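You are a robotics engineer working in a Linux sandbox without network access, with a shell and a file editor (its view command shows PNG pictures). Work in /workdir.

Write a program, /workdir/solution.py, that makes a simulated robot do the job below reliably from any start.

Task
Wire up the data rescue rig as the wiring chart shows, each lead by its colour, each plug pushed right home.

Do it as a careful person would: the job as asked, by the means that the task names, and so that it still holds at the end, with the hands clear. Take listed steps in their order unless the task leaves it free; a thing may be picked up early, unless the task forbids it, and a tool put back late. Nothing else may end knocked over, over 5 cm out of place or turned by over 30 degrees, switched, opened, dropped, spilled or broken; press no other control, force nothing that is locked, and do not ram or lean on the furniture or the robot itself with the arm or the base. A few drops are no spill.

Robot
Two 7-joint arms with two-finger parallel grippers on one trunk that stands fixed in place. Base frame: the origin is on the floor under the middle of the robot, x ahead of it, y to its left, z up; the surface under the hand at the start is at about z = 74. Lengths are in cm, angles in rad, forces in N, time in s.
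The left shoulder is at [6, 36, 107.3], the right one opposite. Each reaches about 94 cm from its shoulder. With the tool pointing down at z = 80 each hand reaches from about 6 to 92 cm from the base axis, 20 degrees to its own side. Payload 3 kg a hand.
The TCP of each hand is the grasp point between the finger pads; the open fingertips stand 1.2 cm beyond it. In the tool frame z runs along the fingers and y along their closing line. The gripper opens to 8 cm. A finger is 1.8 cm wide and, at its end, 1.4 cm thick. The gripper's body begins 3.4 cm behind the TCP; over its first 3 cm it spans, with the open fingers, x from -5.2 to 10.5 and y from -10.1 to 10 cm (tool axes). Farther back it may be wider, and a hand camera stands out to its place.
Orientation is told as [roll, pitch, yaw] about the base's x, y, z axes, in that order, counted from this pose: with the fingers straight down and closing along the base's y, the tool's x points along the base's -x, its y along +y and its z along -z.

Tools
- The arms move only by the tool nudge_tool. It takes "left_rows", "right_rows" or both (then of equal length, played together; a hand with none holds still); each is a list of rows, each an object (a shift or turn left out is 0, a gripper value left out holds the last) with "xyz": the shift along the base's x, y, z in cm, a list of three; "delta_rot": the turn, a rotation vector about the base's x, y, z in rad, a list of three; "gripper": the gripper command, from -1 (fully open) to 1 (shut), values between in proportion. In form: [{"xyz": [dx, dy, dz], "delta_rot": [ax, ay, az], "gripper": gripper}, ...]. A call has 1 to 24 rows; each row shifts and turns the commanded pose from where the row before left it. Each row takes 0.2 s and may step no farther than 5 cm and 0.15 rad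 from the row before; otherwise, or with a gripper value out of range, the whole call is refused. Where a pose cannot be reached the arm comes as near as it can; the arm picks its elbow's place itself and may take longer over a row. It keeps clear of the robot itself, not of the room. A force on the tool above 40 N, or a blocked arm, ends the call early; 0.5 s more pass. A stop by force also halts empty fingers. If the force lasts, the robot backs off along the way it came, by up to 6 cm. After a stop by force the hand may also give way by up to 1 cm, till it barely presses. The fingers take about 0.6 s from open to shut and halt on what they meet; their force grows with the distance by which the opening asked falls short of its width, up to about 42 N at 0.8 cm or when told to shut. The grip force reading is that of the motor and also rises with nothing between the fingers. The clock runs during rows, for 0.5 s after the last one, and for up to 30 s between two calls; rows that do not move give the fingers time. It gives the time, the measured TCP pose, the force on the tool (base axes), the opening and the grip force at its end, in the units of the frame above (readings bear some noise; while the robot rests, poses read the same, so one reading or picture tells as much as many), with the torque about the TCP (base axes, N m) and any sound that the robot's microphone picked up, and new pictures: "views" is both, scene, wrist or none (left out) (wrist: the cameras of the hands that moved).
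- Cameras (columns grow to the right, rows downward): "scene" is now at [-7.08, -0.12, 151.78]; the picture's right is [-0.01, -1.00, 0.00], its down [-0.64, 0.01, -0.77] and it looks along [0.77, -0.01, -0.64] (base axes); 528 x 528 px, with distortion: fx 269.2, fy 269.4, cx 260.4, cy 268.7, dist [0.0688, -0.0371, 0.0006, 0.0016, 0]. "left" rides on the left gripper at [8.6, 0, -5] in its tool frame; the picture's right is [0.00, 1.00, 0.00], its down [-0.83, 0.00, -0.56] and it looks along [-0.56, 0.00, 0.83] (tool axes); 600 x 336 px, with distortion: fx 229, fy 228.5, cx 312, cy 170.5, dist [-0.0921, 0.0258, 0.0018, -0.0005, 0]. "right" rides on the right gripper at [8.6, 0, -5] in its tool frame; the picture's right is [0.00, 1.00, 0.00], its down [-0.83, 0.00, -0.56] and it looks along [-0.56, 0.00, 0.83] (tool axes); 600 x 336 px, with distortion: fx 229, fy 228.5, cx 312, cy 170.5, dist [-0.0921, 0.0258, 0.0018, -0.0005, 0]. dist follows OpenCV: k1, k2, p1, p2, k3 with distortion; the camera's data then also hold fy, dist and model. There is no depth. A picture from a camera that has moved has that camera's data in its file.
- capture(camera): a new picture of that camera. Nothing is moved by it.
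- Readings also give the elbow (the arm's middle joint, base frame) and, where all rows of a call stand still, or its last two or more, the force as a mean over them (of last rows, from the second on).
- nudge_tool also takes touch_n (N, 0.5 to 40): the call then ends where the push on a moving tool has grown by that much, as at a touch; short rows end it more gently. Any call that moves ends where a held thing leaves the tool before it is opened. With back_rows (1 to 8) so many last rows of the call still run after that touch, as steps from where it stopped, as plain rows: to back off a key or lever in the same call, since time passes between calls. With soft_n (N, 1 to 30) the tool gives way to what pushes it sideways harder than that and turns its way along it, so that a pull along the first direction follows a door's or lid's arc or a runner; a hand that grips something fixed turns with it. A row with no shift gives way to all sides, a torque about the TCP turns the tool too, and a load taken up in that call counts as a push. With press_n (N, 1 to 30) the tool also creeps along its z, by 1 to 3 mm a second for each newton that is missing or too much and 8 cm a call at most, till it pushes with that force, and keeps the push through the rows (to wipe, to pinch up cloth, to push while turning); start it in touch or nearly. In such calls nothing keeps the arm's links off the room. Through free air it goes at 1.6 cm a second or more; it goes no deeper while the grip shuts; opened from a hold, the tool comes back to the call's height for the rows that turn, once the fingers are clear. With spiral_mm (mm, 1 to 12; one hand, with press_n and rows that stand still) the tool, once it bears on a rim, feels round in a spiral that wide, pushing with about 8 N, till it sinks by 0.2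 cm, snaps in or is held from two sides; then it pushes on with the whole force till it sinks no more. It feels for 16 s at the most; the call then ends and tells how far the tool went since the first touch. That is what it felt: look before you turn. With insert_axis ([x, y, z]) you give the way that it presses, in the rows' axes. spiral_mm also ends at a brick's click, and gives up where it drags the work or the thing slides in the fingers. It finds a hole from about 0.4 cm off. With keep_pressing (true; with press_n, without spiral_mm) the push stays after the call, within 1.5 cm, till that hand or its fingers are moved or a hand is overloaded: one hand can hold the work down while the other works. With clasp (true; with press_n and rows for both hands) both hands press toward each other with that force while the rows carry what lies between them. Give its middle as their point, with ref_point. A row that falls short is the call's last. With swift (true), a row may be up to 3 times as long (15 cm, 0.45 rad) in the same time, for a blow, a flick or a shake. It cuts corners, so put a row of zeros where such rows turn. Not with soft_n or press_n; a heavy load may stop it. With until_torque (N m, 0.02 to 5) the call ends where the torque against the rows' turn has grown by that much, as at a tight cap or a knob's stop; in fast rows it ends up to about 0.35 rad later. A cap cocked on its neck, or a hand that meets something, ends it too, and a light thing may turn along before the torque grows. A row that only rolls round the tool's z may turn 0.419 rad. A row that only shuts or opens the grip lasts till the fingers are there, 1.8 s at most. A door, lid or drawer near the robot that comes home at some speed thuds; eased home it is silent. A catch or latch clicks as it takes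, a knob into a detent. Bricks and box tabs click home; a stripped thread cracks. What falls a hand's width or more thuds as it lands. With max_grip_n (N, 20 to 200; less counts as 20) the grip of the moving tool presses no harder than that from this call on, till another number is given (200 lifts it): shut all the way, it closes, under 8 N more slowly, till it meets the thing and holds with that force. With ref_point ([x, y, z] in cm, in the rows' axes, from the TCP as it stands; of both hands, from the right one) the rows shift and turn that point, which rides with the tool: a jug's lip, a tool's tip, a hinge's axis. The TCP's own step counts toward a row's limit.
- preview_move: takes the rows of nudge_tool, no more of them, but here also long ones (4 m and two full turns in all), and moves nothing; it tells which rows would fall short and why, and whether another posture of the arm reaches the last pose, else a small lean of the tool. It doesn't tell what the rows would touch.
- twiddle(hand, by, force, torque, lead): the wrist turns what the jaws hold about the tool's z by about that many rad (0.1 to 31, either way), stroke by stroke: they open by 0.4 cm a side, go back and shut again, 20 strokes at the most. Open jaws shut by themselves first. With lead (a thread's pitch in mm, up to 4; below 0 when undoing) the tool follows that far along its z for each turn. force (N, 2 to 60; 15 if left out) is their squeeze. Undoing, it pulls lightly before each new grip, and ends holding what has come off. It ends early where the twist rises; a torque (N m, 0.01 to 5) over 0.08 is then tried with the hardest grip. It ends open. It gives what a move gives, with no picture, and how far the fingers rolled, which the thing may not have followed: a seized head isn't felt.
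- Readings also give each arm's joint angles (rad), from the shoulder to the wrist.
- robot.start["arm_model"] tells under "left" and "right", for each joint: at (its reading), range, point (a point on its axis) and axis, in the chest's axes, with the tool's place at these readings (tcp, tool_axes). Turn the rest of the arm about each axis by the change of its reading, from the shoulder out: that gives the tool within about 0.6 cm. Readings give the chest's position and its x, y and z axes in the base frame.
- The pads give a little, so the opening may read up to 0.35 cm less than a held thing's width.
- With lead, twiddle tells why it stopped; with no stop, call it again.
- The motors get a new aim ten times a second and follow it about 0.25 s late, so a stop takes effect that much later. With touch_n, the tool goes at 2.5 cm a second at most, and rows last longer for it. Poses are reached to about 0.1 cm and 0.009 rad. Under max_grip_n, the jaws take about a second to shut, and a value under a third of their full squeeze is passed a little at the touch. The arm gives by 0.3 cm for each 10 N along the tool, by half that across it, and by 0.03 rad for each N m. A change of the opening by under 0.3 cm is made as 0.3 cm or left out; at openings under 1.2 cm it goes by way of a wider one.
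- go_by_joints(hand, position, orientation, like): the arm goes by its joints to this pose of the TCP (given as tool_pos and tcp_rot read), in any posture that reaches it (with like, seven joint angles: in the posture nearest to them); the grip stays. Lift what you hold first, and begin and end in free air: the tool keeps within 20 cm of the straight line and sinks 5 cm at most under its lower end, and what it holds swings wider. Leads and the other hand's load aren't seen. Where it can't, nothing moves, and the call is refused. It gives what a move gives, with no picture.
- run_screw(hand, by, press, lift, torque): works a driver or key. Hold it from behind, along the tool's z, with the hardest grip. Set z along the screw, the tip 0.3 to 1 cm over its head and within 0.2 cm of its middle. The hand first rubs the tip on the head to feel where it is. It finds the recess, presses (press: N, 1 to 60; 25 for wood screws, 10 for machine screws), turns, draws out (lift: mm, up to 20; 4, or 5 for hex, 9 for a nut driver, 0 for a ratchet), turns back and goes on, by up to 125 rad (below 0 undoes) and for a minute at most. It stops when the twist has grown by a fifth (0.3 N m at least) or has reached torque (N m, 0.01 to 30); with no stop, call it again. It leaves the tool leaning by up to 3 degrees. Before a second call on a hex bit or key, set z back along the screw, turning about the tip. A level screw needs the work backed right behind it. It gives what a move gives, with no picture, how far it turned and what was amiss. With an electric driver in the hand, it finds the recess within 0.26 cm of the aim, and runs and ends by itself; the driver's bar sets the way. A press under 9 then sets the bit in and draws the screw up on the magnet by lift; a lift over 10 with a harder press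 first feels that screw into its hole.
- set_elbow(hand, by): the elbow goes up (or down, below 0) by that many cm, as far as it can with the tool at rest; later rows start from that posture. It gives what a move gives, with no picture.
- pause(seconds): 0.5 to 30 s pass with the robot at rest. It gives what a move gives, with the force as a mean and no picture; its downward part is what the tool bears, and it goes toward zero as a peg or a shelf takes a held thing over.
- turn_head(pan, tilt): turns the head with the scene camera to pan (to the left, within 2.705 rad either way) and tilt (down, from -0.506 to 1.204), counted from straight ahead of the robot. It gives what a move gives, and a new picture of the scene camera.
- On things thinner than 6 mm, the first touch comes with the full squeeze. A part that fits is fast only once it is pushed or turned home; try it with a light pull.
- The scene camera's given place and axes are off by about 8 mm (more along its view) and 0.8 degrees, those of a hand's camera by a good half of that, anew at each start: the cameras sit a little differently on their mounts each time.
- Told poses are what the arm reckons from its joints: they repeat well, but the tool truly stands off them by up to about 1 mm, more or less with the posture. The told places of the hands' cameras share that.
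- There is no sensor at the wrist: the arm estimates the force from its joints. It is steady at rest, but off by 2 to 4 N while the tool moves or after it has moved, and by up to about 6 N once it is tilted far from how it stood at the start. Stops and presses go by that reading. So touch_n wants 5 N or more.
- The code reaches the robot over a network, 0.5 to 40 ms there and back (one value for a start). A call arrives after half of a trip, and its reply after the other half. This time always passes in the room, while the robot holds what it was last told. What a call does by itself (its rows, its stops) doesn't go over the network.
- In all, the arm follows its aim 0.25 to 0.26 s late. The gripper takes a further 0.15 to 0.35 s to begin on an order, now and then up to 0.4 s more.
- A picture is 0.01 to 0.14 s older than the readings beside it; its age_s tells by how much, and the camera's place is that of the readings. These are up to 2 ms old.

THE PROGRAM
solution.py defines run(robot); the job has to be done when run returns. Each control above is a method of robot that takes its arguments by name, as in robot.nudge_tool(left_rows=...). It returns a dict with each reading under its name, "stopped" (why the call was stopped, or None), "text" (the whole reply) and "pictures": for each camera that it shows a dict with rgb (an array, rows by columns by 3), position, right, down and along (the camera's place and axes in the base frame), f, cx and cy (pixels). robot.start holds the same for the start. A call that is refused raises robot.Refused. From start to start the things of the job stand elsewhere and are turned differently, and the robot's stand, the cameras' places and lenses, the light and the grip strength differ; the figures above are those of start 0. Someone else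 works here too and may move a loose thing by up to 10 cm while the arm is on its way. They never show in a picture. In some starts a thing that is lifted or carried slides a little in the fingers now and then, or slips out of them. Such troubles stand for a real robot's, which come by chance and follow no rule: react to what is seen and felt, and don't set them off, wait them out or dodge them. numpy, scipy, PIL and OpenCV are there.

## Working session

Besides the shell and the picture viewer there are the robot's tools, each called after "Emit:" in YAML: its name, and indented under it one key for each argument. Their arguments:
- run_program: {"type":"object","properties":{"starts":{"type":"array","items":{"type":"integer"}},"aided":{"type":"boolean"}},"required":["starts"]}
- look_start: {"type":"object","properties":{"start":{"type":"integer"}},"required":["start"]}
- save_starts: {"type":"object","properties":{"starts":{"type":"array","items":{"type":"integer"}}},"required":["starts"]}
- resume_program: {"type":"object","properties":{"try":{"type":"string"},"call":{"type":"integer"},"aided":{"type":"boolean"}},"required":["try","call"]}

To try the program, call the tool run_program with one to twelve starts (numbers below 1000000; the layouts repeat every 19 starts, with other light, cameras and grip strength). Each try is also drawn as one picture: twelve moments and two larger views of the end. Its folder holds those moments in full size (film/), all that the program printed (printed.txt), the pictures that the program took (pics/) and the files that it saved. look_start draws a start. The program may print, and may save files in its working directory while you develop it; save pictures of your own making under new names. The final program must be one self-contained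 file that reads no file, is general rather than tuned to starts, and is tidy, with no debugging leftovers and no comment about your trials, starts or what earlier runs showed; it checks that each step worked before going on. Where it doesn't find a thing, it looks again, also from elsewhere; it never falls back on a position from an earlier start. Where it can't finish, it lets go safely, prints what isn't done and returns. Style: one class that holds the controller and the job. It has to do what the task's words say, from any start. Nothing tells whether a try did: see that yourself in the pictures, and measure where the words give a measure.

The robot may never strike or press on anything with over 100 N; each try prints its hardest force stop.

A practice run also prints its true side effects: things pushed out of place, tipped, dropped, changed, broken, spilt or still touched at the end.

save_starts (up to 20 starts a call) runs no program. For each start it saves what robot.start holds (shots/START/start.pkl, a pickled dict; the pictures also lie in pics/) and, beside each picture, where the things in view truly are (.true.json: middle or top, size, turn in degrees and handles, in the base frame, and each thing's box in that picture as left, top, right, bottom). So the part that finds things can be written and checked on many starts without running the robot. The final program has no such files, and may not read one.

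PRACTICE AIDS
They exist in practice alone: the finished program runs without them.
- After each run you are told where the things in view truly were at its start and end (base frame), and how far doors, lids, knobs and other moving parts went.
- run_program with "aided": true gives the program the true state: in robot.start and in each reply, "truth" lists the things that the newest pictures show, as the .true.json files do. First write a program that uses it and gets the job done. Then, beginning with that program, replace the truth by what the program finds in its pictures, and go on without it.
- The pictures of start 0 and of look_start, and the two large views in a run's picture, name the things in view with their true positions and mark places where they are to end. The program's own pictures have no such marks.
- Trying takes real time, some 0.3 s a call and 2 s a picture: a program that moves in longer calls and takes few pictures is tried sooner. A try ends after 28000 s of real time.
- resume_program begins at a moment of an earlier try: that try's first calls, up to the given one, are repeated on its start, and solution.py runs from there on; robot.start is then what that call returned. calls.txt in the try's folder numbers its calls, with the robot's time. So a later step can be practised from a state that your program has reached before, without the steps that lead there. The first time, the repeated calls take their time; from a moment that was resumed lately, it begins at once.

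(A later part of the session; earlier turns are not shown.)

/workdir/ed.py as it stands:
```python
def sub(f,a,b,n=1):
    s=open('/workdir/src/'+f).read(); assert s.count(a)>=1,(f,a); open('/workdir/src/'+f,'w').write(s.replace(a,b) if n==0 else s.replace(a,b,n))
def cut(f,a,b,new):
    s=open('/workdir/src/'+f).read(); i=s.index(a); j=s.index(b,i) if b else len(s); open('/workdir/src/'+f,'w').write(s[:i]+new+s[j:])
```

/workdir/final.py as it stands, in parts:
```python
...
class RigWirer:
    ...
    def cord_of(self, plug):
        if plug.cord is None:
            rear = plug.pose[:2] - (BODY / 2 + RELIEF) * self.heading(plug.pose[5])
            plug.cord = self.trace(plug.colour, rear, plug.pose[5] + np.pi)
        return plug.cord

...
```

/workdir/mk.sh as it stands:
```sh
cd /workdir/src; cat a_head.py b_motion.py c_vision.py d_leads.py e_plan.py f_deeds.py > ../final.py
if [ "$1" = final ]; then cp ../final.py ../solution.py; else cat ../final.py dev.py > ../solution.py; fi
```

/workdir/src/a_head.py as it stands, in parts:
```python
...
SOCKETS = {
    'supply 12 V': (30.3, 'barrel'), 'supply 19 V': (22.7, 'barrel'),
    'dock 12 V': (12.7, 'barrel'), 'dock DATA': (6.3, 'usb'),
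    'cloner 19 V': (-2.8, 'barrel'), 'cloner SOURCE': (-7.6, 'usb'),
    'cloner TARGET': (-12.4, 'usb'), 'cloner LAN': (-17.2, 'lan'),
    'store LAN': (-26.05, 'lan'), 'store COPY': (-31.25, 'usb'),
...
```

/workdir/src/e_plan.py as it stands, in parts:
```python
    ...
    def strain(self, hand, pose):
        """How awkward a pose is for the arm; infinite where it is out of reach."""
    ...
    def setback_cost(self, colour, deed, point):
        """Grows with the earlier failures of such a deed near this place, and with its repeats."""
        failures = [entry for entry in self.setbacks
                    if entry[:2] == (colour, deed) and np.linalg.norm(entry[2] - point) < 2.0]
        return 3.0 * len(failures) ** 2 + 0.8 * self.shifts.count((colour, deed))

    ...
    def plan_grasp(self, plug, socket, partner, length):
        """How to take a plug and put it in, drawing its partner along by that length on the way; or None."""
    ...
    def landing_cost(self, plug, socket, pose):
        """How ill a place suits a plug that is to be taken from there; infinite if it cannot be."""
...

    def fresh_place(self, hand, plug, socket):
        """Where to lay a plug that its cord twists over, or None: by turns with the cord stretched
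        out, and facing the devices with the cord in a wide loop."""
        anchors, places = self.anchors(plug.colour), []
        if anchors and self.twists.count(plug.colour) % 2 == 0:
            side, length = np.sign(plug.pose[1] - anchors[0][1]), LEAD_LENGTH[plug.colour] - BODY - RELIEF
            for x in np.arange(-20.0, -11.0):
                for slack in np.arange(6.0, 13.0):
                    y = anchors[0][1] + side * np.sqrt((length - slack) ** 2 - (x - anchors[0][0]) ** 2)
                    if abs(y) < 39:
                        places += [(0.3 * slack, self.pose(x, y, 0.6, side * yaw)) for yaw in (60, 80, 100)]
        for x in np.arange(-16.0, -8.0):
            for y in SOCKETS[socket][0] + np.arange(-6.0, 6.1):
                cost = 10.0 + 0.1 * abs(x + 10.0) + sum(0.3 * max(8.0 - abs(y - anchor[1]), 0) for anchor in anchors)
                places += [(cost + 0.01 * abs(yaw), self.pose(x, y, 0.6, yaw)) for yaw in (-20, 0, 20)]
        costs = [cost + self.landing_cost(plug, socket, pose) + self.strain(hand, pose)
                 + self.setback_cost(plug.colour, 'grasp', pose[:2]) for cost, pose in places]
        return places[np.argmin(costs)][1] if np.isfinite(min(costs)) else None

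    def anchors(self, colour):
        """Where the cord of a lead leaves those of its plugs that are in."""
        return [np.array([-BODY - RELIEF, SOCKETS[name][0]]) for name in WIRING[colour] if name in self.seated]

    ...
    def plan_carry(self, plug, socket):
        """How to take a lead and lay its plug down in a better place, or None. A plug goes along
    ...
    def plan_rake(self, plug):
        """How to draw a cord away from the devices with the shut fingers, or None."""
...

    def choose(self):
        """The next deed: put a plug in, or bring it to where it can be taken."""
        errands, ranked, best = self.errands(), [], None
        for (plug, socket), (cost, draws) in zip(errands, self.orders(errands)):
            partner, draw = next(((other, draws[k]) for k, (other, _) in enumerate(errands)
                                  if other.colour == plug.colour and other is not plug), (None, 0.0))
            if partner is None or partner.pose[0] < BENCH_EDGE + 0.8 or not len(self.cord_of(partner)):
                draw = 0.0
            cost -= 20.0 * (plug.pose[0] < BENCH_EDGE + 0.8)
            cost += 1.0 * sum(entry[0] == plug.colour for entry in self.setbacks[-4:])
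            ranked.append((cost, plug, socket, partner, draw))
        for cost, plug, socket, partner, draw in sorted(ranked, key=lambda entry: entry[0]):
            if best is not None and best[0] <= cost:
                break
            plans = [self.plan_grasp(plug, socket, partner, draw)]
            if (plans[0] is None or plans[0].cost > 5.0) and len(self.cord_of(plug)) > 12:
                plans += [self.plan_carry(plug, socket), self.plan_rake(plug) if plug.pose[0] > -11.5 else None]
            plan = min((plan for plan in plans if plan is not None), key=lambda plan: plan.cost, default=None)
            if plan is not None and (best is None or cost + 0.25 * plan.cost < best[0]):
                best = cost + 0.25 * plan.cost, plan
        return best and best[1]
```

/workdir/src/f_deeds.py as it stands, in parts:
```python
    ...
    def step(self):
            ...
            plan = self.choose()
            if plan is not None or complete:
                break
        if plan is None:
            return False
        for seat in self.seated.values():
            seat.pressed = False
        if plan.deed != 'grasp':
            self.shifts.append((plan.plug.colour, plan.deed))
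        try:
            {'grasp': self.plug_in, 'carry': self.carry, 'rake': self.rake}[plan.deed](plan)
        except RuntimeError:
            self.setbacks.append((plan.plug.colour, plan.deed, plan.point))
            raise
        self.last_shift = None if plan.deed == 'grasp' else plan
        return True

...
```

```bash
cd /workdir && cat src/b_motion.py src/c_vision.py
```

```text
    # ---------------------------------------------------------------- frames and motion

    @staticmethod
    def pose(x, y, z, yaw=0.0, tilt=0.0, roll=0.0):
        """A pose from angles in degrees; with a tilt the fingers point forward."""
        return np.array([x, y, z, *np.radians([roll, -tilt, yaw])])

    @staticmethod
    def axes(pose):
        return Rotation.from_euler('xyz', pose[3:]).as_matrix()

    def compose(self, frame, pose):
        """A pose that is given in the frame of another."""
        axes = self.axes(frame)
        return np.r_[frame[:3] + axes @ pose[:3], Rotation.from_matrix(axes @ self.axes(pose)).as_euler('xyz')]

    def inverse(self, pose):
        axes = self.axes(pose)
        return np.r_[-pose[:3] @ axes, Rotation.from_matrix(axes.T).as_euler('xyz')]

    @staticmethod
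    def at_height(pose, z):
        return np.r_[pose[:2], z, pose[3:]]

    @staticmethod
    def heading(yaw):
        return np.array([np.cos(yaw), np.sin(yaw)])

    @staticmethod
    def wrapped(angle):
        return (angle + np.pi) % (2 * np.pi) - np.pi

    @staticmethod
    def placement(rig):
        """Origin and axes of the rig's frame in the base frame."""
        return np.array([rig[0], rig[1], BENCH_Z]), Rotation.from_euler('z', rig[2]).as_matrix()

    def to_base(self, pose):
        origin, axes = self.placement(self.rig)
        return np.r_[origin + axes @ pose[:3], pose[3:5], pose[5] + self.rig[2]]

    def to_rig(self, pose):
        origin, axes = self.placement(self.rig)
        return np.r_[(pose[:3] - origin) @ axes, pose[3:5], pose[5] - self.rig[2]]

    def reading(self, hand, near_yaw=0.0):
        pose = np.r_[self.state[hand + '_tool_pos'], self.state[hand + '_tcp_rot']]
        pose[5] = near_yaw + self.wrapped(pose[5] - near_yaw)
        return pose

    def where(self, hand):
        return self.to_rig(self.reading(hand, self.aim[hand][5]))

    def aimed(self, hand, x=0.0, y=0.0, z=0.0):
        """The commanded pose in the rig's frame, shifted."""
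        return self.to_rig(self.aim[hand]) + [x, y, z, 0, 0, 0]

    def force(self, hand):
        return np.array(self.state[hand + '_wrist_force']) @ self.placement(self.rig)[1]

    def width(self, hand):
        return self.state[hand + '_grip_width']

    def thickness(self, hand):
        """The width of what the fingers hold, with the give of their pads allowed for."""
        return self.width(hand) + PAD_GIVE * self.state[hand + '_grasp_force']

    def rows(self, hand, poses, step, turn=0.135):
        """Rows that lead from the commanded pose through the given ones."""
        track = [self.aim[hand]]
        for pose in poses:
            start, end = track[-1], self.to_base(pose)
            shift = end - start
            count = int(np.ceil(max(np.linalg.norm(shift[:3]) / step, np.linalg.norm(shift[3:]) / turn, 1)))
            track += [start + shift * k / count for k in range(1, count + 1)]
        turns = Rotation.from_euler('xyz', np.array(track)[:, 3:])
        turns = (turns[1:] * turns[:-1].inv()).as_rotvec()
        return [{'xyz': (b[:3] - a[:3]).tolist(), 'delta_rot': w.tolist()}
                for a, b, w in zip(track, track[1:], turns)]

    def move(self, paths, step=4.5, opening=None, settle=0, slack=1.0, **options):
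        """Moves each named hand through its poses; raises RuntimeError unless all arrive."""
        rows = {hand: self.rows(hand, poses, step) for hand, poses in paths.items()}
        count = max(map(len, rows.values())) + settle
        for hand, poses in paths.items():
            rows[hand] += [{} for _ in range(count - len(rows[hand]))]
            self.aim[hand] = self.to_base(poses[-1])
            if opening is not None:
                rows[hand][0]['gripper'] = 1 - opening / 4
        trouble = None
        for first in range(0, count, 24):
            self.state = self.robot.nudge_tool(
                **{hand + '_rows': rows[hand][first:first + 24] for hand in rows}, **options)
            trouble = self.state['stopped']
            if trouble:
                break
        for hand in paths:
            now = self.reading(hand, self.aim[hand][5])
            error = now - self.aim[hand]
            if np.linalg.norm(error[:3]) > slack or np.linalg.norm(error[3:]) > 0.08:
                trouble = trouble or f'the {hand} hand fell short'
        if trouble:
            for hand in paths:
                self.aim[hand] = self.reading(hand, self.aim[hand][5])
            raise RuntimeError(trouble)

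    def grip(self, hand, opening, **options):
        self.state = self.robot.nudge_tool(**{hand + '_rows': [{'gripper': 1 - opening / 4}]}, **options)
        if self.state['stopped']:
            self.aim[hand] = self.reading(hand, self.aim[hand][5])

    def reach(self, hand, pose, step=3.0):
        """Moves to a pose; gives what must be added to poses near it for the hand to be truly there."""
        self.move({hand: [pose]}, step=step, settle=1)
        return np.r_[(pose - self.where(hand))[:3], 0, 0, 0]

    def rise(self, hand):
        """Goes straight up until the hand is over everything on the bench."""
        lack = TRAVEL_Z - 2.0 - self.aimed(hand)[2]
        if lack > 0:
            self.move({hand: [self.aimed(hand, z=min(lack, 4.0)), self.aimed(hand, z=lack + 2.0)]}, step=3.0, slack=3.0)

    def rest_pose(self, hand):
        return self.to_rig(self.pose(37.0, 57.0 * SIDE[hand], BENCH_Z + 30.0))

    def straighten(self, hand):
        """Takes the arm to its rest pose in the ready posture."""
        self.rise(hand)
        self.move({hand: [self.aimed(hand, z=max(26.0 - self.aimed(hand)[2], 0.0))]}, slack=8.0)
        goal = self.to_base(self.rest_pose(hand))
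        self.state = self.robot.go_by_joints(hand=hand, position=goal[:3].tolist(),
                                             orientation=goal[3:].tolist(), like=READY_JOINTS)
        self.aim[hand] = self.reading(hand)

    # ---------------------------------------------------------------- cameras

    def look(self, hand):
        picture = self.robot.capture(camera=hand)['pictures'][hand]
        return self.place(Record(hand=hand, picture=picture, rgb=picture['rgb'], shares=None), self.rig, self.mount[hand])

    def place(self, view, rig, mount):
        """Sets the view's camera in the rig's frame, corrected for how it sits on its mount."""
        origin, axes = self.placement(rig)
        told = np.array([view.picture[name] for name in ('right', 'down', 'along')], float)
        view.origin = (view.picture['position'] + mount[:3] @ told - origin) @ axes
        view.axes = Rotation.from_rotvec(mount[3:]).as_matrix().T @ told @ axes
        return view

    @staticmethod
    def project(view, points):
        """Pixels of points; those far outside the field of view land far outside the picture."""
        local = (np.asarray(points, float) - view.origin) @ view.axes.T
        depth = np.maximum(local[..., 2], 0.01)
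        x, y = np.clip(local[..., 0] / depth, -3, 3), np.clip(local[..., 1] / depth, -3, 3)
        lens = view.picture
        k1, k2, p1, p2, k3 = lens['dist']
        r2 = x * x + y * y
        scale = 1 + r2 * (k1 + r2 * (k2 + r2 * k3))
        return np.stack([(x * scale + 2 * p1 * x * y + p2 * (r2 + 2 * x * x)) * lens['f'] + lens['cx'],
                         (y * scale + 2 * p2 * x * y + p1 * (r2 + 2 * y * y)) * lens['fy'] + lens['cy']], -1)

    @staticmethod
    def inside(view, pixels, border=0):
        size = np.array(view.rgb.shape[1::-1]) - 1
        return np.all((pixels >= border) & (pixels <= size - border), -1)

    def sample(self, view, image, points, method=cv2.INTER_LINEAR):
        pixels = self.project(view, points).astype(np.float32)
        return cv2.remap(image, pixels[..., 0], pixels[..., 1], method)

    @staticmethod
    def chroma(rgb):
        red, green, blue = np.moveaxis(np.log(cv2.GaussianBlur(rgb.astype(np.float32), (0, 0), 0.6) + 12), -1, 0)
        return np.stack([(red - blue) / 2 ** 0.5, (2 * green - red - blue) / 6 ** 0.5], -1)

    def shares(self, view):
        """For each lead, how much of its colour each pixel shows."""
        if view.shares is None:
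            chroma = self.chroma(view.rgb) - self.mat[view.hand]
            view.shares = {}
            for colour, (a, b) in CHROMA.items():
                size = np.hypot(a, b)
                along = np.maximum(chroma @ [a, b] / size, 0)
                across = chroma @ [-b, a] / size / (0.06 + 0.18 * along)
                view.shares[colour] = (along / size * np.exp(-np.minimum(across ** 4, 50))).astype(np.float32)
        return view.shares

    # ---------------------------------------------------------------- the rig

    def find_rig(self, views):
        """Rough place of the rig: where the devices' colours match the pictures best."""
        points, colours = [], []
        for low, high, top, rgb in DEVICES:
            for y in np.arange(low + 0.6, high, 1.5):
                points += [(0, y, 0.7), (0, y, top / 2), (0, y, top - 0.7), (0.8, y, top), (7.5, y, top),
                           (-0.8, y, 0), (-2, y, 0)]
                colours += [np.multiply(rgb, 0.8)] * 3 + [np.multiply(rgb, 1.1)] * 2 + [MAT_RGB] * 2
        x, y, z = np.transpose(points)
        expected = np.log(np.array(colours) + 10)
        views = [self.place(view, np.zeros(3), np.zeros(6)) for view in views]
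        images = [np.log(cv2.GaussianBlur(view.rgb, (0, 0), 1.5).astype(np.float32) + 10) for view in views]

        def best_of(*ranges):
            rigs = np.stack(np.meshgrid(*ranges), -1).reshape(-1, 3)
            cos, sin = np.cos(rigs[:, 2:]), np.sin(rigs[:, 2:])
            world = np.stack([rigs[:, :1] + cos * x - sin * y, rigs[:, 1:2] + sin * x + cos * y, z + 0 * cos], -1)
            score = 0
            for view, image in zip(views, images):
                seen = self.inside(view, self.project(view, world))[..., None]
                error = self.sample(view, image, world) - expected
                error -= (error * seen).sum(1, keepdims=True) / (seen.sum(1, keepdims=True) + 1e-9)
                light = error.mean(2, keepdims=True)
                match = np.exp(-light ** 2 / 0.12 - ((error - light) ** 2).sum(2, keepdims=True) / 0.03)
                score = score + (seen * (match - 0.2)).sum((1, 2))
            return rigs[score.argmax()]

        rig = best_of(np.arange(54, 80, 1.5), np.arange(-24, 24, 2.0), np.radians(np.arange(-12, 13, 3)))
        for step in (0.5, 0.2):
            rig = best_of(*[value + np.arange(-4, 5) * step * unit for value, unit in zip(rig, (1, 1, 0.02))])
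        return rig

    def find_socket(self, view, name, radius):
        """The middle of a socket on its face, found as a hole with a rim; None if it is not seen well."""
        y, kind = SOCKETS[name]
        guess = np.array([0.0, y, SOCKET_Z])
        if not self.inside(view, self.project(view, guess), 15):
            return None
        cell, (wide, high), reach = 0.02, KINDS[kind].hole, int(radius / 0.02)
        columns, lines = int((wide / 2 + 0.35) / cell), int((high / 2 + 0.35) / cell)
        u, v = np.meshgrid(np.arange(-columns, columns + 1) * cell, np.arange(-lines, lines + 1) * cell)
        distance = np.hypot(u, v) - wide / 2 if kind == 'barrel' else np.maximum(abs(u) - wide / 2, abs(v) - high / 2)
        blur = 0.8 * (guess - view.origin) @ view.axes[2] / view.picture['f'] / cell
        shapes = [cv2.GaussianBlur(np.clip(0.5 - (distance - rim) / cell, 0, 1), (0, 0), blur) for rim in (0, 0.08)]
        basis = np.linalg.qr(np.stack([a.ravel() for a in [np.ones_like(u), u, v] + shapes], 1))[0]
        across, up = np.meshgrid(np.arange(-columns - reach, columns + reach + 1) * cell,
                                 np.arange(-lines - reach, lines + reach + 1) * cell)
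        face = guess + np.stack([0 * up, across, up], -1)
        patch = self.sample(view, view.rgb.mean(2).astype(np.float32), face, cv2.INTER_CUBIC)
        patch -= patch.mean()
        parts = [cv2.matchTemplate(patch, b.reshape(u.shape).astype(np.float32), cv2.TM_CCORR) ** 2 for b in basis.T]
        energy = cv2.matchTemplate(patch ** 2, np.ones(u.shape, np.float32), cv2.TM_CCORR) - sum(parts[:3])
        score = (parts[3] + parts[4]) / (np.maximum(energy, 0) + 0.5 * u.size)
        line, column = np.unravel_index(score.argmax(), score.shape)
        if score.max() < 0.7 or not (0 < line < 2 * reach and 0 < column < 2 * reach):
            return None
        return guess + np.array([0, column - reach, line - reach]) * cell

    def fit_rig(self, views):
        """Fits the rig's place and both camera mounts to the sockets seen; True if they agree."""
        values = np.r_[self.rig, np.zeros(12)]
        mounts = {'left': slice(3, 9), 'right': slice(9, 15)}

        def errors(values, sightings):
            for view in views:
                self.place(view, values[:3], values[mounts[view.hand]])
            misses = [self.project(view, (0, SOCKETS[name][0], SOCKET_Z)) - pixel for view, name, pixel in sightings]
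            return np.concatenate(misses + [values[3:] / np.tile([1, 1, 1, 0.02, 0.02, 0.02], 2)])

        for radius in (1.5, 0.5, 0.3):
            errors(values, [])
            found = [(view, name, self.find_socket(view, name, radius)) for view in views for name in SOCKETS]
            sightings = [(view, name, self.project(view, point)) for view, name, point in found if point is not None]
            if len(sightings) < 12:
                return False
            fit = least_squares(errors, values, args=(sightings,), loss='cauchy', f_scale=radius * 2.5, x_scale='jac')
            values = fit.x
        good = np.linalg.norm(fit.fun[:-12].reshape(-1, 2), axis=1) < 1.5
        if any(sum(ok and view.hand == hand for ok, (view, _, _) in zip(good, sightings)) < 9 for hand in SIDE):
            return False
        self.rig, self.mount = values[:3], {hand: values[mounts[hand]] for hand in SIDE}
        return True

    def calibrate(self):
        """Finds the rig, then measures it and the cameras from several sides."""
        stations = [((-9, 27, 11, -20, 8, 0), (-9, -9, 10, 0, 14, 0)),
                    ((-8, 24, 8, 0, 16, 0), (-9, -14, 9, 30, 10, 8)),
                    ((-9, 14, 9, 25, 10, -8), (-8, -24, 8, 0, 16, 0)),
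                    ((-9, 6, 10, -15, 14, 0), (-9, -30, 11, -20, 8, -8))]
        self.move({hand: [self.aimed(hand, z=max(24.0 - self.aimed(hand)[2], 0.0))] for hand in SIDE}, opening=8.0)
        for attempt, (x, y, z) in enumerate([(50, 20, 28), (42, 28, 34), (56, 18, 26)]):
            self.move({hand: [self.to_rig(self.pose(x, y * side, BENCH_Z + z))] for hand, side in SIDE.items()}, settle=1)
            self.rig = self.find_rig([self.look(hand) for hand in SIDE])
            views = []
            for pair in stations:
                poses = [self.pose(*station) + [-attempt, 0, attempt, 0, 0, 0] for station in pair]
                self.move({hand: [pose] for hand, pose in zip(SIDE, poses)}, settle=2)
                views += [self.look(hand) for hand in SIDE]
            self.move({hand: [self.aimed(hand, z=7.0)] for hand in SIDE})
            if self.fit_rig(views):
                return True
        return False
```

```bash
cd /workdir && cat src/d_leads.py src/dev.py mkres.py
```

```text
    # ---------------------------------------------------------------- the leads

    def kind(self, colour):
        return KINDS[SOCKETS[WIRING[colour][0]][1]]

    def survey(self, shift=0.0):
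        """Looks down on the whole mat and finds the cords and the loose plugs."""
        self.views = []
        stations = [(30.0, -10.0), (10.0, -30.0)]
        if abs(self.aimed('left')[1]) < abs(self.aimed('right')[1]):
            stations.reverse()
        for pair in stations:
            self.move({hand: [self.pose(-7.5 - abs(shift), y + shift, TRAVEL_Z, tilt=-25)] for hand, y in zip(SIDE, pair)},
                      opening=8.0, settle=1)
            self.views += [self.look(hand) for hand in SIDE]
        self.chart_mat()

    def chart_mat(self):
        """Makes a map of the mat from the views: 0 where it is bare, else the number of the lead."""
        x, y = np.meshgrid(np.arange(*MAP_X, MAP_CELL), np.arange(*MAP_Y, MAP_CELL), indexing='ij')
        cells = np.stack([x, y, np.full_like(x, CORD / 2)], -1)
        nearest = np.argmin([abs(y[0] - view.origin[1]) for view in self.views], 0)
        self.labels = np.zeros(x.shape, np.uint8)
        for index, view in enumerate(self.views):
            band = cells[:, nearest == index]
            if view.hand not in self.mat:
                self.mat[view.hand] = np.median(self.sample(view, self.chroma(view.rgb), band[80:220]), (0, 1))
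            shares = np.stack(list(self.shares(view).values()), -1)
            for low, high, top, _ in DEVICES:
                corners = [(a, b, c) for a in (-0.1, DEVICE_DEPTH + 0.3) for c in (0, top + 0.3)
                           for b in np.linspace(low - 0.3, high + 0.3, 4)]
                cv2.fillConvexPoly(shares, cv2.convexHull(self.project(view, corners).round().astype(np.int32)), 0)
            shares = self.sample(view, shares, band)
            self.labels[:, nearest == index] = np.where(shares.max(2) > 0.42, shares.argmax(2) + 1, 0)
        self.labels[(x > 0) & (abs(y) < DEVICES[0][1])] = 0
        self.check_seats()
        for socket, seat in self.seated.items():
            seat.cord = self.trace(seat.colour, self.shadow((-BODY - RELIEF, SOCKETS[socket][0], SOCKET_Z)), np.pi)
            seat.arch = self.arch(seat.cord)
        self.plugs = [plug for colour in WIRING for plug in self.find_plugs(colour)]

    def views_near(self, y):
        return sorted(self.views, key=lambda view: abs(view.origin[1] - y))

    def view_over(self, y):
        return self.views_near(y)[0]

    def shadow(self, point):
        """Where a point that stands off the bench shows on the map."""
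        eye = self.view_over(point[1]).origin
        return (eye + (point - eye) * (eye[2] - CORD / 2) / (eye[2] - point[2]))[:2]

    def arch(self, cord):
        """The true course of the raised part of a cord that was followed on the map from a socket."""
        points = []
        for point, length in zip(cord, np.arange(0, ARCH[0][-1], 0.5)):
            eye, z = self.view_over(point[1]).origin, np.interp(length, *ARCH)
            points.append([*(eye[:2] + (point - eye[:2]) * (eye[2] - z) / (eye[2] - CORD / 2)), z])
        return np.reshape(points, (-1, 3))

    def number(self, colour):
        return list(CHROMA).index(colour) + 1

    def cells(self, points):
        cells = np.round((np.asarray(points) - [MAP_X[0], MAP_Y[0]]) / MAP_CELL).astype(int)
        cells = np.clip(cells, 0, np.array(self.labels.shape) - 1)
        return cells[..., 0], cells[..., 1]

    def labels_at(self, points):
        return self.labels[self.cells(points)]

    def patch(self, point, yaw, along, across, step=0.15):
        """Points that fill a rectangle laid out from a point, along a heading and across it."""
        a, b = np.meshgrid(*[np.linspace(low, high, int((high - low) / step) + 2) for low, high in (along, across)])
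        return point + a.reshape(-1, 1) * self.heading(yaw) + b.reshape(-1, 1) * self.heading(yaw + np.pi / 2)

    def find_plugs(self, colour):
        """The loose plugs of a lead: thick ends on the map that a plug's outline fits."""
        kind, own = self.kind(colour), self.labels == self.number(colour)
        likeness = np.where(own, 1.0, 0.5 * (self.labels > 0)).astype(np.float32)
        likeness = cv2.copyMakeBorder(likeness, 50, 50, 50, 50, cv2.BORDER_CONSTANT)
        u, v = np.mgrid[-35:36, -35:36] * MAP_CELL
        yaws, kernels = np.radians(np.arange(-180, 180, 10)), []
        for yaw in yaws:
            along, across = u * np.cos(yaw) + v * np.sin(yaw), abs(v * np.cos(yaw) - u * np.sin(yaw))
            gap = np.maximum(abs(along) - BODY / 2, across - kind.width / 2)
            tail = (abs(abs(along) - 2.3) < 0.6) & (across < 0.25)
            parts = [(gap < 0, 1.0), ((gap > 0.45) & (gap < 0.9) & (across > 0.6), -1.0),
                     (tail & (along < 0), 0.25), (tail & (along > 0), -0.25)]
            kernels.append(sum(weight * part / part.sum() for part, weight in parts).astype(np.float32))
        thickness, plugs = cv2.GaussianBlur(own.astype(np.float32), (0, 0), 4.5), []
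        for socket in set(WIRING[colour]) & set(self.seated):
            line, column = self.cells(self.shadow((-BODY, SOCKETS[socket][0], SOCKET_Z)))
            cv2.circle(thickness, (int(column), int(line)), 26, 0, -1)
        for _ in range(5):
            line, column = np.unravel_index(thickness.argmax(), thickness.shape)
            if thickness[line, column] < 0.52:
                break
            scores = np.array([cv2.matchTemplate(likeness[line:line + 101, column:column + 101], kernel, cv2.TM_CCORR)
                               for kernel in kernels])
            turn, down, right = np.unravel_index(scores.argmax(), scores.shape)
            line, column = line + down - 15, column + right - 15
            cv2.circle(thickness, (int(column), int(line)), 24, 0, -1)
            point = np.array([MAP_X[0] + line * MAP_CELL, MAP_Y[0] + column * MAP_CELL, CORD / 2])
            view = self.view_over(point[1])
            point += (view.origin - point) * (kind.height - CORD) / 2 / view.origin[2]
            if scores.max() > 0.7:
                pose, misfit = self.fit_lying(view, colour, np.r_[point, 0, 0, yaws[turn]])
                plugs.append(Record(colour=colour, pose=pose, misfit=misfit, score=scores.max(), cord=None))
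        found = []
        for plug in sorted(plugs, key=lambda plug: -plug.score):
            if plug.misfit < 0.3 and all(np.linalg.norm((plug.pose - other.pose)[:2]) > 1.1 for other in found):
                found.append(plug)
        for plug in found:
            reverse = Record(colour=colour, pose=plug.pose + [0, 0, 0, 0, 0, np.pi], cord=None)
            if len(self.cord_of(plug)) < 8 and len(self.cord_of(reverse)) > 24:
                plug.pose, plug.cord = reverse.pose, reverse.cord
        return found[:len(set(WIRING[colour]) - set(self.seated))]

    def fit_plug(self, view, colour, guess, spread):
        """Fits a plug's outline to its colour in a view. spread tells how far each part of the pose
        may be off. Gives the pose and the share of the outline that does not fit."""
        kind, shares, spread = self.kind(colour), self.shares(view), np.array(spread, float)
        signs = np.stack(np.meshgrid(*[(-0.5, 0.5)] * 3), -1).reshape(-1, 3)
        body = signs * (np.array([BODY, kind.width, kind.height]) - 2 * ROUNDING)
        relief = signs * (RELIEF + 0.4 - 2 * ROUNDING, 0.7 - 2 * ROUNDING, 0.6 - 2 * ROUNDING) - ((BODY + RELIEF) / 2 - 0.2, 0, 0)
        cord = signs * (1.3, 0.8, 0.8) - (BODY / 2 + RELIEF + 0.7, 0, 0)
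        scale = view.picture['f'] / max((guess[:3] - view.origin) @ view.axes[2], 1.0)
        others = np.max([share for name, share in shares.items() if name != colour], 0)
        others = cv2.dilate(others, np.ones((3, 3), np.uint8))
        full = np.clip(cv2.dilate(shares[colour], np.ones((5, 5), np.uint8)), 0.45, 0.85)
        free = spread > 0

        def distance(corners, pose, pixels):
            outline = self.project(view, pose[:3] + corners @ self.axes(pose).T)
            outline = outline[cv2.convexHull(outline.astype(np.float32), returnPoints=False)[:, 0]]
            normals = (np.roll(outline, -1, 0) - outline) @ [[0, -1], [1, 0]]
            normals /= np.linalg.norm(normals, axis=1, keepdims=True) + 1e-9
            return (pixels @ normals.T - (outline * normals).sum(1)).max(1) / scale - ROUNDING

        def errors(values, pixels, seen, soft):
            pose = guess.copy()
            pose[free] += values * spread[free]
            gap = np.minimum(distance(body, pose, pixels), distance(relief, pose, pixels))
            return np.r_[0.5 - 0.5 * np.tanh(gap / soft) - seen, 0.3 * values]

        stride, half = max(int(scale / 14), 1), int(4.2 * scale)
        box = np.stack(np.meshgrid(*[np.arange(-half, half + 1, stride)] * 2), -1).reshape(-1, 2)
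        box += self.project(view, guess[:3]).round().astype(int)
        box = box[self.inside(view, box)]
        pose, values = guess.copy(), np.zeros(free.sum())
        for margin, soft in ((0.9, 0.2), (0.4, 0.03 + 0.8 / scale)):
            gap = distance(body, pose, box)
            keep = (gap < margin) & (others[box[:, 1], box[:, 0]] < 0.4)
            keep &= (gap < 0) | (distance(cord, pose, box) > 0)
            pixels, core = box[keep], gap[keep] < 0
            if core.sum() < 20:
                return pose, 1.0
            share = shares[colour][pixels[:, 1], pixels[:, 0]]
            light = view.rgb[pixels[:, 1], pixels[:, 0]].max(1)
            share = share * np.minimum(light / (0.45 * np.median(light[core]) + 1), 1) ** 2
            seen = np.clip(2 * share / full[pixels[:, 1], pixels[:, 0]] - 0.5, 0, 1)
            fit = least_squares(errors, values, args=(pixels, seen, soft), max_nfev=25)
            values = fit.x
            pose[free] = guess[free] + values * spread[free]
        return pose, np.abs(fit.fun[:len(seen)]).sum() / core.sum()

    def fit_lying(self, view, colour, guess):
        """Fits a plug that lies on the mat: flat, or else twisted up on its edge by its cord."""
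        kind, spread = self.kind(colour), (1, 1, 0, 0, 0, 0.5)
        flat = self.fit_plug(view, colour, guess, spread)
        if flat[1] < 0.2 or kind.width == kind.height:
            return flat
        on_edge = self.fit_plug(view, colour, np.r_[guess[:2], kind.width / 2, np.pi / 2, guess[4:]], spread)
        return on_edge if on_edge[1] < 0.7 * flat[1] else flat

    def fit_pitch(self, view, colour, flat):
        """A plug's pose from a view that took it for flat: its cord may prop it up on its tip,
        which shows in the views of the survey."""
        kind, options = self.kind(colour), []
        others = self.views_near(flat[1])[:2]
        for pitch in np.radians([0, 16, 22, 28, 35, 43]):
            z = max(kind.height / 2 * np.cos(pitch), 0.25 * np.cos(pitch) + (BODY / 2 + kind.tip) * np.sin(pitch))
            middle = view.origin + (flat[:3] - view.origin) * (view.origin[2] - z) / (view.origin[2] - flat[2])
            pose = np.r_[middle, 0, pitch, flat[5]]
            misfit = sum(self.fit_plug(other, colour, pose, (0.3, 0.3, 0, 0, 0, 0))[1] for other in others)
            options.append((misfit + 0.08 * (pitch > 0), pose))
        return min(options, key=lambda option: option[0])[1]

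    def trace(self, colour, start, yaw=None):
        """The cord from a point on it to its far end, as points 0.5 cm apart: the longest smooth
        way along its colour that sets out with about this heading and does not double back."""
        own = self.labels == self.number(colour)
        away = cv2.distanceTransform((~own).astype(np.uint8), cv2.DIST_L2, 3) * MAP_CELL
        gain = np.minimum(cv2.GaussianBlur(own.astype(np.float32), (0, 0), 2.0) / 0.6, 1.0) - np.minimum(away, 0.8)
        gain = np.where(own | (self.labels == 0), gain, np.maximum(gain, 0.0))
        gain[0], gain[-1], gain[:, 0], gain[:, -1] = -0.1, -0.8, -0.8, -0.8
        gain[self.cells(self.patch((0, 0), 0, (0, 1.5), (-DEVICES[0][1], DEVICES[0][1]), 0.09))] = -0.1
        yaws = np.radians(np.arange(0, 360, 10.0))
        if yaw is not None:
            yaws = yaw + np.radians(np.arange(-30, 31, 10.0))
            gain[self.cells(self.patch(start, yaw, (-4.0, 0.0), (-1.0, 1.0), 0.05))] = -0.2
        turns = np.radians([-125, -70, -34, -18, -7, 0, 7, 18, 34, 70, 125])
        bending = np.minimum(5.0 * turns ** 2, 2.0 * abs(turns) ** 0.5)
        paths, scores, best = np.tile(start, (len(yaws), 1, 1)), np.zeros(len(yaws)), (3.0, np.zeros((0, 2)))
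        for _ in range(int(2 * LEAD_LENGTH[colour])):
            parents, yaws = np.repeat(np.arange(len(yaws)), len(turns)), (yaws[:, None] + turns).ravel()
            points = paths[parents, -1] + 0.5 * self.heading(yaws).T
            ends = points.reshape(len(paths), len(turns), 1, 2)
            gaps = [(paths[:, None, :-1, k] - ends[..., k]) ** 2 for k in (0, 1)]
            again = (gaps[0] + gaps[1] < 0.5).any(2).ravel()
            gains = gain[self.cells(points)]
            scores = (scores[:, None] - bending).ravel() + np.where(again, np.minimum(gains, -0.2), gains)
            order = np.argsort(-scores)
            states = np.round(np.c_[points, self.wrapped(yaws)][order] / 0.35) @ [1e6, 1e3, 1]
            keep = order[np.sort(np.unique(states, return_index=True)[1])[:200]]
            paths = np.concatenate([paths[parents[keep]], points[keep, None]], 1)
            yaws, scores = yaws[keep], scores[keep]
            if scores[0] > best[0]:
                best = scores[0], paths[0]
            elif scores[0] < best[0] - 8.0:
                break
        return best[1]

    def cord_of(self, plug):
        if plug.cord is None:
            rear = plug.pose[:2] - (BODY / 2 + RELIEF) * self.heading(plug.pose[5])
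            plug.cord = self.trace(plug.colour, rear, plug.pose[5] + np.pi)
        return plug.cord

    def covers(self, plug):
        """Where a plug's cord lies under another lead, as pairs of y and that lead's colour."""
        cord = self.cord_of(plug)
        points = np.vstack([cord[:-1] + share * np.diff(cord, axis=0) for share in np.arange(0, 1, 0.07)])
        return sorted({(round(point[1]), list(CHROMA)[label - 1]) for point, label in zip(points, self.labels_at(points))
                       if label not in (0, self.number(plug.colour))})

    def hidden_plug(self, colour):
        """A stand-in for a plug that is not seen: the far end of its cord, if that can be followed."""
        known = [self.cord_of(plug) for plug in self.plugs if plug.colour == colour]
        known += [seat.cord for seat in self.seated.values() if seat.colour == colour]
        cells = np.argwhere(self.labels == self.number(colour)) * MAP_CELL + [MAP_X[0], MAP_Y[0]]
        if not known and len(cells):
            half = self.trace(colour, cells[len(cells) // 2])
            known = [self.trace(colour, half[-1])] if len(half) else []
        cord = known[0][::-1] if known else ()
        if len(cord) < 24:
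            return None
        way = cord[0] - cord[6]
        pose = np.r_[cord[2], 0.6, 0, 0, np.arctan2(way[1], way[0])]
        return Record(colour=colour, pose=pose, misfit=1.0, cord=cord[6:])

    def home_pose(self, socket):
        return self.pose(-BODY / 2, SOCKETS[socket][0], SOCKET_Z)

    def fit_seated(self, view, colour, socket):
        """How far a plug in a socket is off its home pose, and the misfit of its outline."""
        pose, misfit = self.fit_plug(view, colour, self.home_pose(socket), (0.5, 0.1, 0, 0, 0, 0.03))
        return pose - self.home_pose(socket), misfit

    def note_seated(self, colour, socket, snapped):
        self.seated[socket] = Record(colour=colour, snapped=snapped, first=None, pushes=0, pressed=False, loose=False)
        self.shifts = [entry for entry in self.shifts if entry[0] != colour]

    def check_seats(self):
        """Notes plugs that were left in their sockets, and for each plug that is in whether it is
        home still, has crept out or is gone."""
        for colour, sockets in WIRING.items():
            for socket in set(sockets) - set(self.seated):
                fits = (self.fit_seated(view, colour, socket) for view in self.views_near(SOCKETS[socket][0])[:2])
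                if all(misfit < 0.35 and error[0] > -0.9 for error, misfit in fits):
                    self.note_seated(colour, socket, snapped=False)
        for socket, seat in list(self.seated.items()):
            error, misfit = self.fit_seated(self.view_over(SOCKETS[socket][0]), seat.colour, socket)
            seat.out, seat.aside = -error[0], error[1]
            if misfit > 0.5 or seat.out > 1.2:
                del self.seated[socket]
                continue
            if seat.first is None:
                seat.first = seat.out
            seat.loose = seat.out > min(0.27, seat.first + 0.15) or abs(error[5]) > 0.1 or not seat.snapped



# ---- development only
import time as _t, pickle as _p, traceback as _tb
_log=open('log.txt','w')
def L(*a): print(*a,file=_log,flush=True)
np.set_printoptions(precision=2,suppress=True,linewidth=200)
def D(p): return np.r_[p[:3],np.degrees(p[3:])].round(2)
class Dev(RigWirer):
    n=0; cyc=0
    def look(s,hand):
        r=s.robot.capture(camera=hand); pic=r['pictures'][hand]; s.truth=r.get('truth',[]); s.seen=getattr(s,'seen',[])[-3:]+[s.truth]
        v=s.place(Record(hand=hand,picture=pic,rgb=pic['rgb'],shares=None,n=s.n),s.rig,s.mount[hand]); s.n+=1
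        return v
    def fit_plug(s,view,colour,guess,spread):
        r=super().fit_plug(view,colour,guess,spread)
        if not any(view is v for v in s.views):
            L('   fit pic',view.n,colour,'guess',D(guess),'->',D(r[0]),round(r[1],2))
            for t in s.truth:
                if t['name']==colour+' plug':
                    q=s.to_rig(np.r_[t['centre'],0,np.radians(t['tilt']-90),np.radians(t['yaw']+90)])
                    if np.linalg.norm(q[:3]-guess[:3])<4: L('      true',D(q),t['foot_top_z'])
            s.fits.append((view.n,colour,guess,r[0],r[1],spread))
        return r
    def find_socket(s,view,name,radius):
        r=super().find_socket(view,name,radius)
        if s.views: L('   socket',name,None if r is None else r-(0,SOCKETS[name][0],SOCKET_Z))
        return r
    def move(s,paths,**k):
        try: super().move(paths,**k)
        finally:
            for h in paths:
                if len(paths)==1: L('     %.1f'%s.state['time'],h,D(s.where(h)),'lag',(s.aimed(h)-s.where(h))[:3],'F',s.force(h).round(0),s.width(h),np.array(s.state[h+'_joint angles']).round(1),s.state.get('heard') or '',s.state['stopped'] or '')
    def grip(s,h,o,**k):
        super().grip(h,o,**k); L('     grip',h,s.width(h),s.state[h+'_grasp_force'],s.state.get('heard') or '',s.state['stopped'] or '')
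    def flatten(s,h,k,p,g):
        L('   flatten',D(p)); s.story.append('F'); return super().flatten(h,k,p,g)
    def lay_afresh(s,p):
        L('   afresh',s.thickness(p.hand)); s.story.append('L%.2f'%s.thickness(p.hand)); return super().lay_afresh(p)
    def note_seated(s,c,k,snapped):
        if not snapped: L('   adopt',k); s.story.append(' adopt')
        return super().note_seated(c,k,snapped)
    def straighten(s,h): L('   straighten',h); super().straighten(h)
    def push(s,*a,**k):
        L('   start push',D(a[1])); r=super().push(*a,**k); L('   push',r); s.story.append('%.2f'%(r[1]-a[3]) if k else '.' if r[0] else 'x'); return r
    def press_home(s,k): L('   again',k,s.seated[k].out,s.seated[k].loose); s.story.append(' A' if s.seated[k].loose else ' p'); return super().press_home(k)
    def choose(s):
        t=_t.process_time(); p=super().choose()
        L('CYCLE',s.cyc,'t',s.state['time'],'pic',s.views[0].n,'cpu %.1f'%(_t.process_time()-t),'seats',' '.join('%s%.2f'%(v.colour[0],v.out) for k,v in s.seated.items()))
        L('  plugs',[(q.colour[0],*D(q.pose)[[0,1,5,3]].round(1).tolist(),round(float(q.misfit),2)) for q in s.plugs])
        T={(t['name'][0],*np.round(t['centre'][:2]).tolist()):'%.1f/%d'%(t['foot_top_z'][1]-74,t['yaw']) for q in s.seen for t in q if t['name'].endswith(' plug') and t['name'][0] in 'bg' and t['centre'][2]<76.8}
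        if T: print(s.cyc,T)
        if p:
            L('  PLAN',p.deed,p.plug.colour,D(p.plug.pose),'cost %.1f'%p.cost,{k:(D(v) if k in('pose','end') or k=='draw' and v is not None else D(v[-1]) if k=='path' else v) for k,v in vars(p).items() if k not in('plug','deed','cost','point')})
            s.story.append(' %d:%s-%s'%(s.cyc,'d' if getattr(p,'draw',None) is not None else 'B' if getattr(p,'width',0)>0.5 else p.deed[0],p.plug.colour[0]))
        s.cycles.append(dict(pic=s.views[0].n,labels=cv2.imencode('.png',s.labels)[1],plugs=s.plugs,plan=p,seated={k:Record(**vars(v)) for k,v in s.seated.items()},setbacks=list(s.setbacks),shifts=list(s.shifts))); s.cyc+=1
        s.dump()
        return p
    def step(s):
        try: return super().step()
        except (RuntimeError,s.robot.Refused) as e: L('  TROUBLE',e); s.story.append('!'); raise
    def dump(s): _p.dump(dict(rig=s.rig,mount=s.mount,mat=s.mat,cycles=s.cycles,fits=s.fits),open('dev.pkl','wb'))
def run(robot):
    w=Dev(robot); w.fits=[]; w.cycles=[]; w.story=[]; w.truth=[]
    try: w.work()
    finally: w.dump(); print(''.join(w.story))
# mkres.py RUN CYCLE [ncycles] : solution.py that takes up the state of that cycle
import sys,pickle
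run,c=sys.argv[1],int(sys.argv[2]); n=int(sys.argv[3]) if len(sys.argv)>3 else 99
d=pickle.load(open(f'runs/{run}/dev.pkl','rb')); cy=d['cycles'][c]
extra=f'''
def _cal(s):
    s.rig=np.array({d['rig'].tolist()}); s.mount={{k:np.array(v) for k,v in { {k:v.tolist() for k,v in d['mount'].items()} }.items()}}
    s.mat={{k:np.array(v,np.float32) for k,v in { {k:v.tolist() for k,v in d['mat'].items()} }.items()}}
    s.seated={{k:Record(colour=v,snapped=True,first=None,pushes=0,pressed=False,loose=False) for k,v in { {k:v.colour for k,v in cy['seated'].items()} }.items()}}
    return True
Dev.calibrate=_cal
_st=Dev.step
Dev.step=lambda s: s.cyc<{n} and _st(s)
'''
open('solution.py','w').write(open('final.py').read()+open('src/dev.py').read()+extra)
import re
t=[float(l.split()[3]) for l in open(f'runs/{run}/log.txt') if l.startswith(f'CYCLE {c} ')][0]
print([l.strip() for l in open(f'runs/{run}/calls.txt') if t-8<float(l.split()[1])<t+0.1])
```

```bash
cd /workdir && for s in 77 93 80; do cat runs/025_start$s/printed.txt | tail -4 | cut -c1-900; done; cat cyc.py; cat seg.sh; python3 cyc.py 025_start77 26 36
```

```text
All eight plugs are home.
 0:g-g. 1:r-g 2:g-g. 3:g-y. 4:g-y. 5:c-r 6:d-r. 7:g-r. 8:r-b 9:d-b. 10:c-b 11:c-b 12:c-b 13:c-b 14:c-b 15:c-b 16:c-b 17:c-b 18:c-b 19:c-b A-0.02 20:c-b 21:c-b 22:c-b 23:c-b 24:c-b 25:c-b 26:c-b 27:c-b 28:c-b 29:c-b 30:c-b 31:c-b 32:c-b 33:r-b 34:g-b. p0.03 p0.06 p0.05 p0.01 p0.05 p0.02 p0.04 p0.05
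Trying again: the green lead is not in the fingers
Trying again: the left hand fell short
All eight plugs are home.
 0:g-y. 1:g-y. 2:g-r. 3:g-r. 4:d-b. 5:c-b 6:c-b 7:c-b 8:c-b 9:c-b 10:c-b 11:c-b 12:r-g 13:d-g! 14:g-b. 15:c-g 16:g-g. 17:c-g!! 18:c-g! 19:c-g! 20:c-g! 21:c-g! 22:c-g! 23:c-g! 24:c-g! 25:c-g! 26:c-g! 27:c-g! 28:c-g!! 29:c-g 30:g-g. p0.02 p0.01 p-0.01 p0.02 p0.01 p0.08 p0.04 p-0.02
Trying again: the blue plug is not squarely in the fingers
Trying again: the blue plug is not squarely in the fingers
Not done: blue into dock DATA
 0:g-r. 1:d-y. 2:c-r 3:g-y. 4:g-r. 5:B-b 6:g-b. 7:c-g 8:d-g. 9:g-g! 10:r-b 11:c-b 12:g-b! 13:g-b! 14:g-g. 15:c-b 16:g-b! 17:g-b! 18:c-b 19:g-b! 20:g-b! 21:B-b 22:c-b 23:B-b 24:c-b 25:c-b 26:c-b 27:c-b 28:B-b 29:c-b 30:c-b 31:g-b! 32:g-b! 33:g-b! 34:c-b 35:c-b 36:g-b! 37:B-b 38:g-b! 39:c-b 40:c-b 41:c-b 42:r-b 43:r-b 44:c-b 45:c-b 46:c-b 47:c-b 48:c-b 49:c-b 50:c-b 51:c-b 52:B-b 53:c-b 54:c-b 55:g-b! 56:c-b 57:g-b! 58:c-b 59:g-b! 60:c-b 61:c-b 62:c-b 63:c-b 64:c-b 65:B-b 66:B-b 67:c-b 68:c-b 69:c-b
import sys,pickle,cv2,numpy as np
from rep import *
def load(run):
    d=pickle.load(open(f'runs/{run}/dev.pkl','rb')); w=S.RigWirer(R(start=start(0))); w.rig=d['rig']; w.mount=d['mount']; w.mat=d['mat']; return w,d
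def setc(w,c):
    w.labels=cv2.imdecode(c['labels'],0); w.plugs=c['plugs']; w.seated=c['seated']; w.setbacks=c['setbacks']; w.shifts=c.get('shifts',[])
if __name__=='__main__':
    run=sys.argv[1]; w,d=load(run); a=int(sys.argv[2]) if len(sys.argv)>2 else 0; b=int(sys.argv[3]) if len(sys.argv)>3 else 99
    ims=[];lab=[]
    for i,c in list(enumerate(d['cycles']))[a:b]:
        setc(w,c); ims.append(drawplan(w,drawmap(w),c['plan'])[40:]); p=c['plan']; lab.append(f'{i} '+(f'{p.deed} {p.plug.colour}' if p else ''))
    montage(ims,'v/cyc.png',cols=3,scale=0.55,labels=lab)
# seg.sh run cycle [cols]
awk -v c="$2" '/^CYCLE/{p=($2==c)} p' runs/$1/log.txt | grep -v "^  plugs" | cut -c1-${3:-200}
```

View /workdir/v/cyc.png

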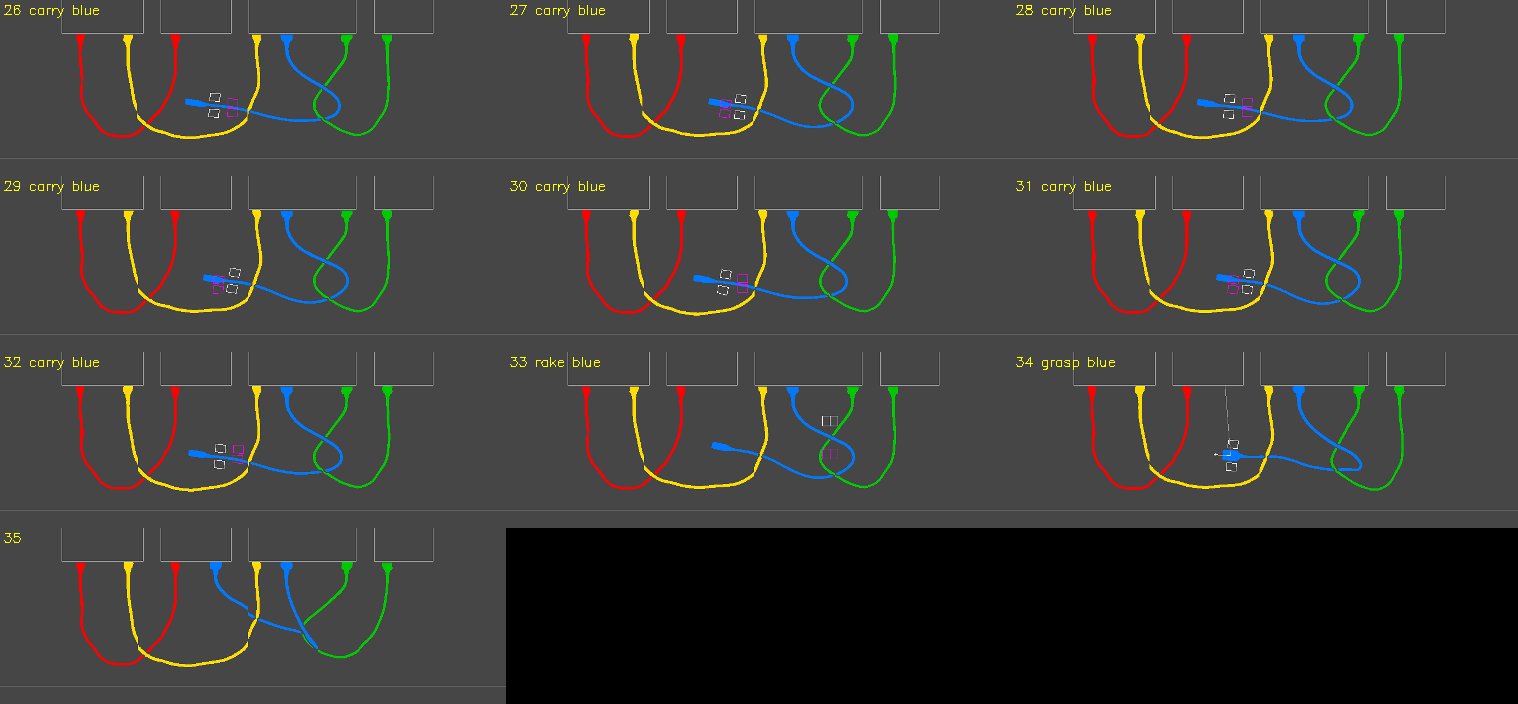

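```bash
cd /workdir && cat ed.py && cat > e1.py <<'EOF'
from ed import *
cut('e_plan.py', "    def fresh_place(self", "    def anchors(self", '''    def fresh_place(self, hand, plug, socket):
        """Where to lay a plug that its cord twists over: facing the devices, the cord in a wide loop; or None."""
        options = []
        for x in np.arange(-16.0, -8.0):
            for y in SOCKETS[socket][0] + np.arange(-6.0, 6.1):
                cost = 0.1 * abs(x + 10.0) + self.setback_cost(plug.colour, 'grasp', (x, y))
                cost += sum(0.3 * max(8.0 - abs(y - anchor[1]), 0) for anchor in self.anchors(plug.colour))
                for yaw in (-20, 0, 20):
                    pose = self.pose(x, y, 0.6, yaw)
                    options.append((cost + 0.01 * abs(yaw) + self.landing_cost(plug, socket, pose)
                                    + self.strain(hand, pose), pose))
        cost, pose = min(options, key=lambda option: option[0])
        return pose if np.isfinite(cost) else None

''')
sub('e_plan.py', '''            plans = [self.plan_grasp(plug, socket, partner, draw)]
            if (plans[0] is None or plans[0].cost > 5.0) and len(self.cord_of(plug)) > 12:
                plans += [self.plan_carry(plug, socket), self.plan_rake(plug) if plug.pose[0] > -11.5 else None]
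            plan = min((plan for plan in plans if plan is not None), key=lambda plan: plan.cost, default=None)
''', '''            plan = self.plan_errand(plug, socket, partner, draw)
''')
sub('e_plan.py', '''    def choose(self):
        """The next deed: put a plug in, or bring it to where it can be taken."""
''', '''    def plan_errand(self, plug, socket, partner, draw):
        """How to put a plug in, or to bring it to where it can be taken; or None. A cord that keeps
        twisting its plug over is raked into another shape."""
        plan = self.plan_rake(plug) if self.twists.count(plug.colour) >= 2 else None
        if plan is not None:
            return plan
        plans = [self.plan_grasp(plug, socket, partner, draw)]
        if (plans[0] is None or plans[0].cost > 5.0) and len(self.cord_of(plug)) > 12:
            plans += [self.plan_carry(plug, socket), self.plan_rake(plug) if plug.pose[0] > -11.5 else None]
        return min((plan for plan in plans if plan is not None), key=lambda plan: plan.cost, default=None)

    def choose(self):
        """The next deed, or None."""
''')
sub('f_deeds.py', '''            self.shifts.append((plan.plug.colour, plan.deed))
''', '''            self.shifts.append((plan.plug.colour, plan.deed))
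            self.twists = [colour for colour in self.twists if colour != plan.plug.colour]
''')
EOF
python3 e1.py && bash mk.sh && python3 mkres.py 025_start77 11 9
```

```text
def sub(f,a,b,n=1):
    s=open('/workdir/src/'+f).read(); assert s.count(a)>=1,(f,a); open('/workdir/src/'+f,'w').write(s.replace(a,b) if n==0 else s.replace(a,b,n))
def cut(f,a,b,new):
    s=open('/workdir/src/'+f).read(); i=s.index(a); j=s.index(b,i) if b else len(s); open('/workdir/src/'+f,'w').write(s[:i]+new+s[j:])
['290 451.4 s nudge_tool', '291 453.1 s nudge_tool', '292 456.2 s nudge_tool', '293 456.2 s capture', '294 456.2 s capture', '295 458.7 s nudge_tool', '296 458.7 s capture', '297 458.7 s capture']
```

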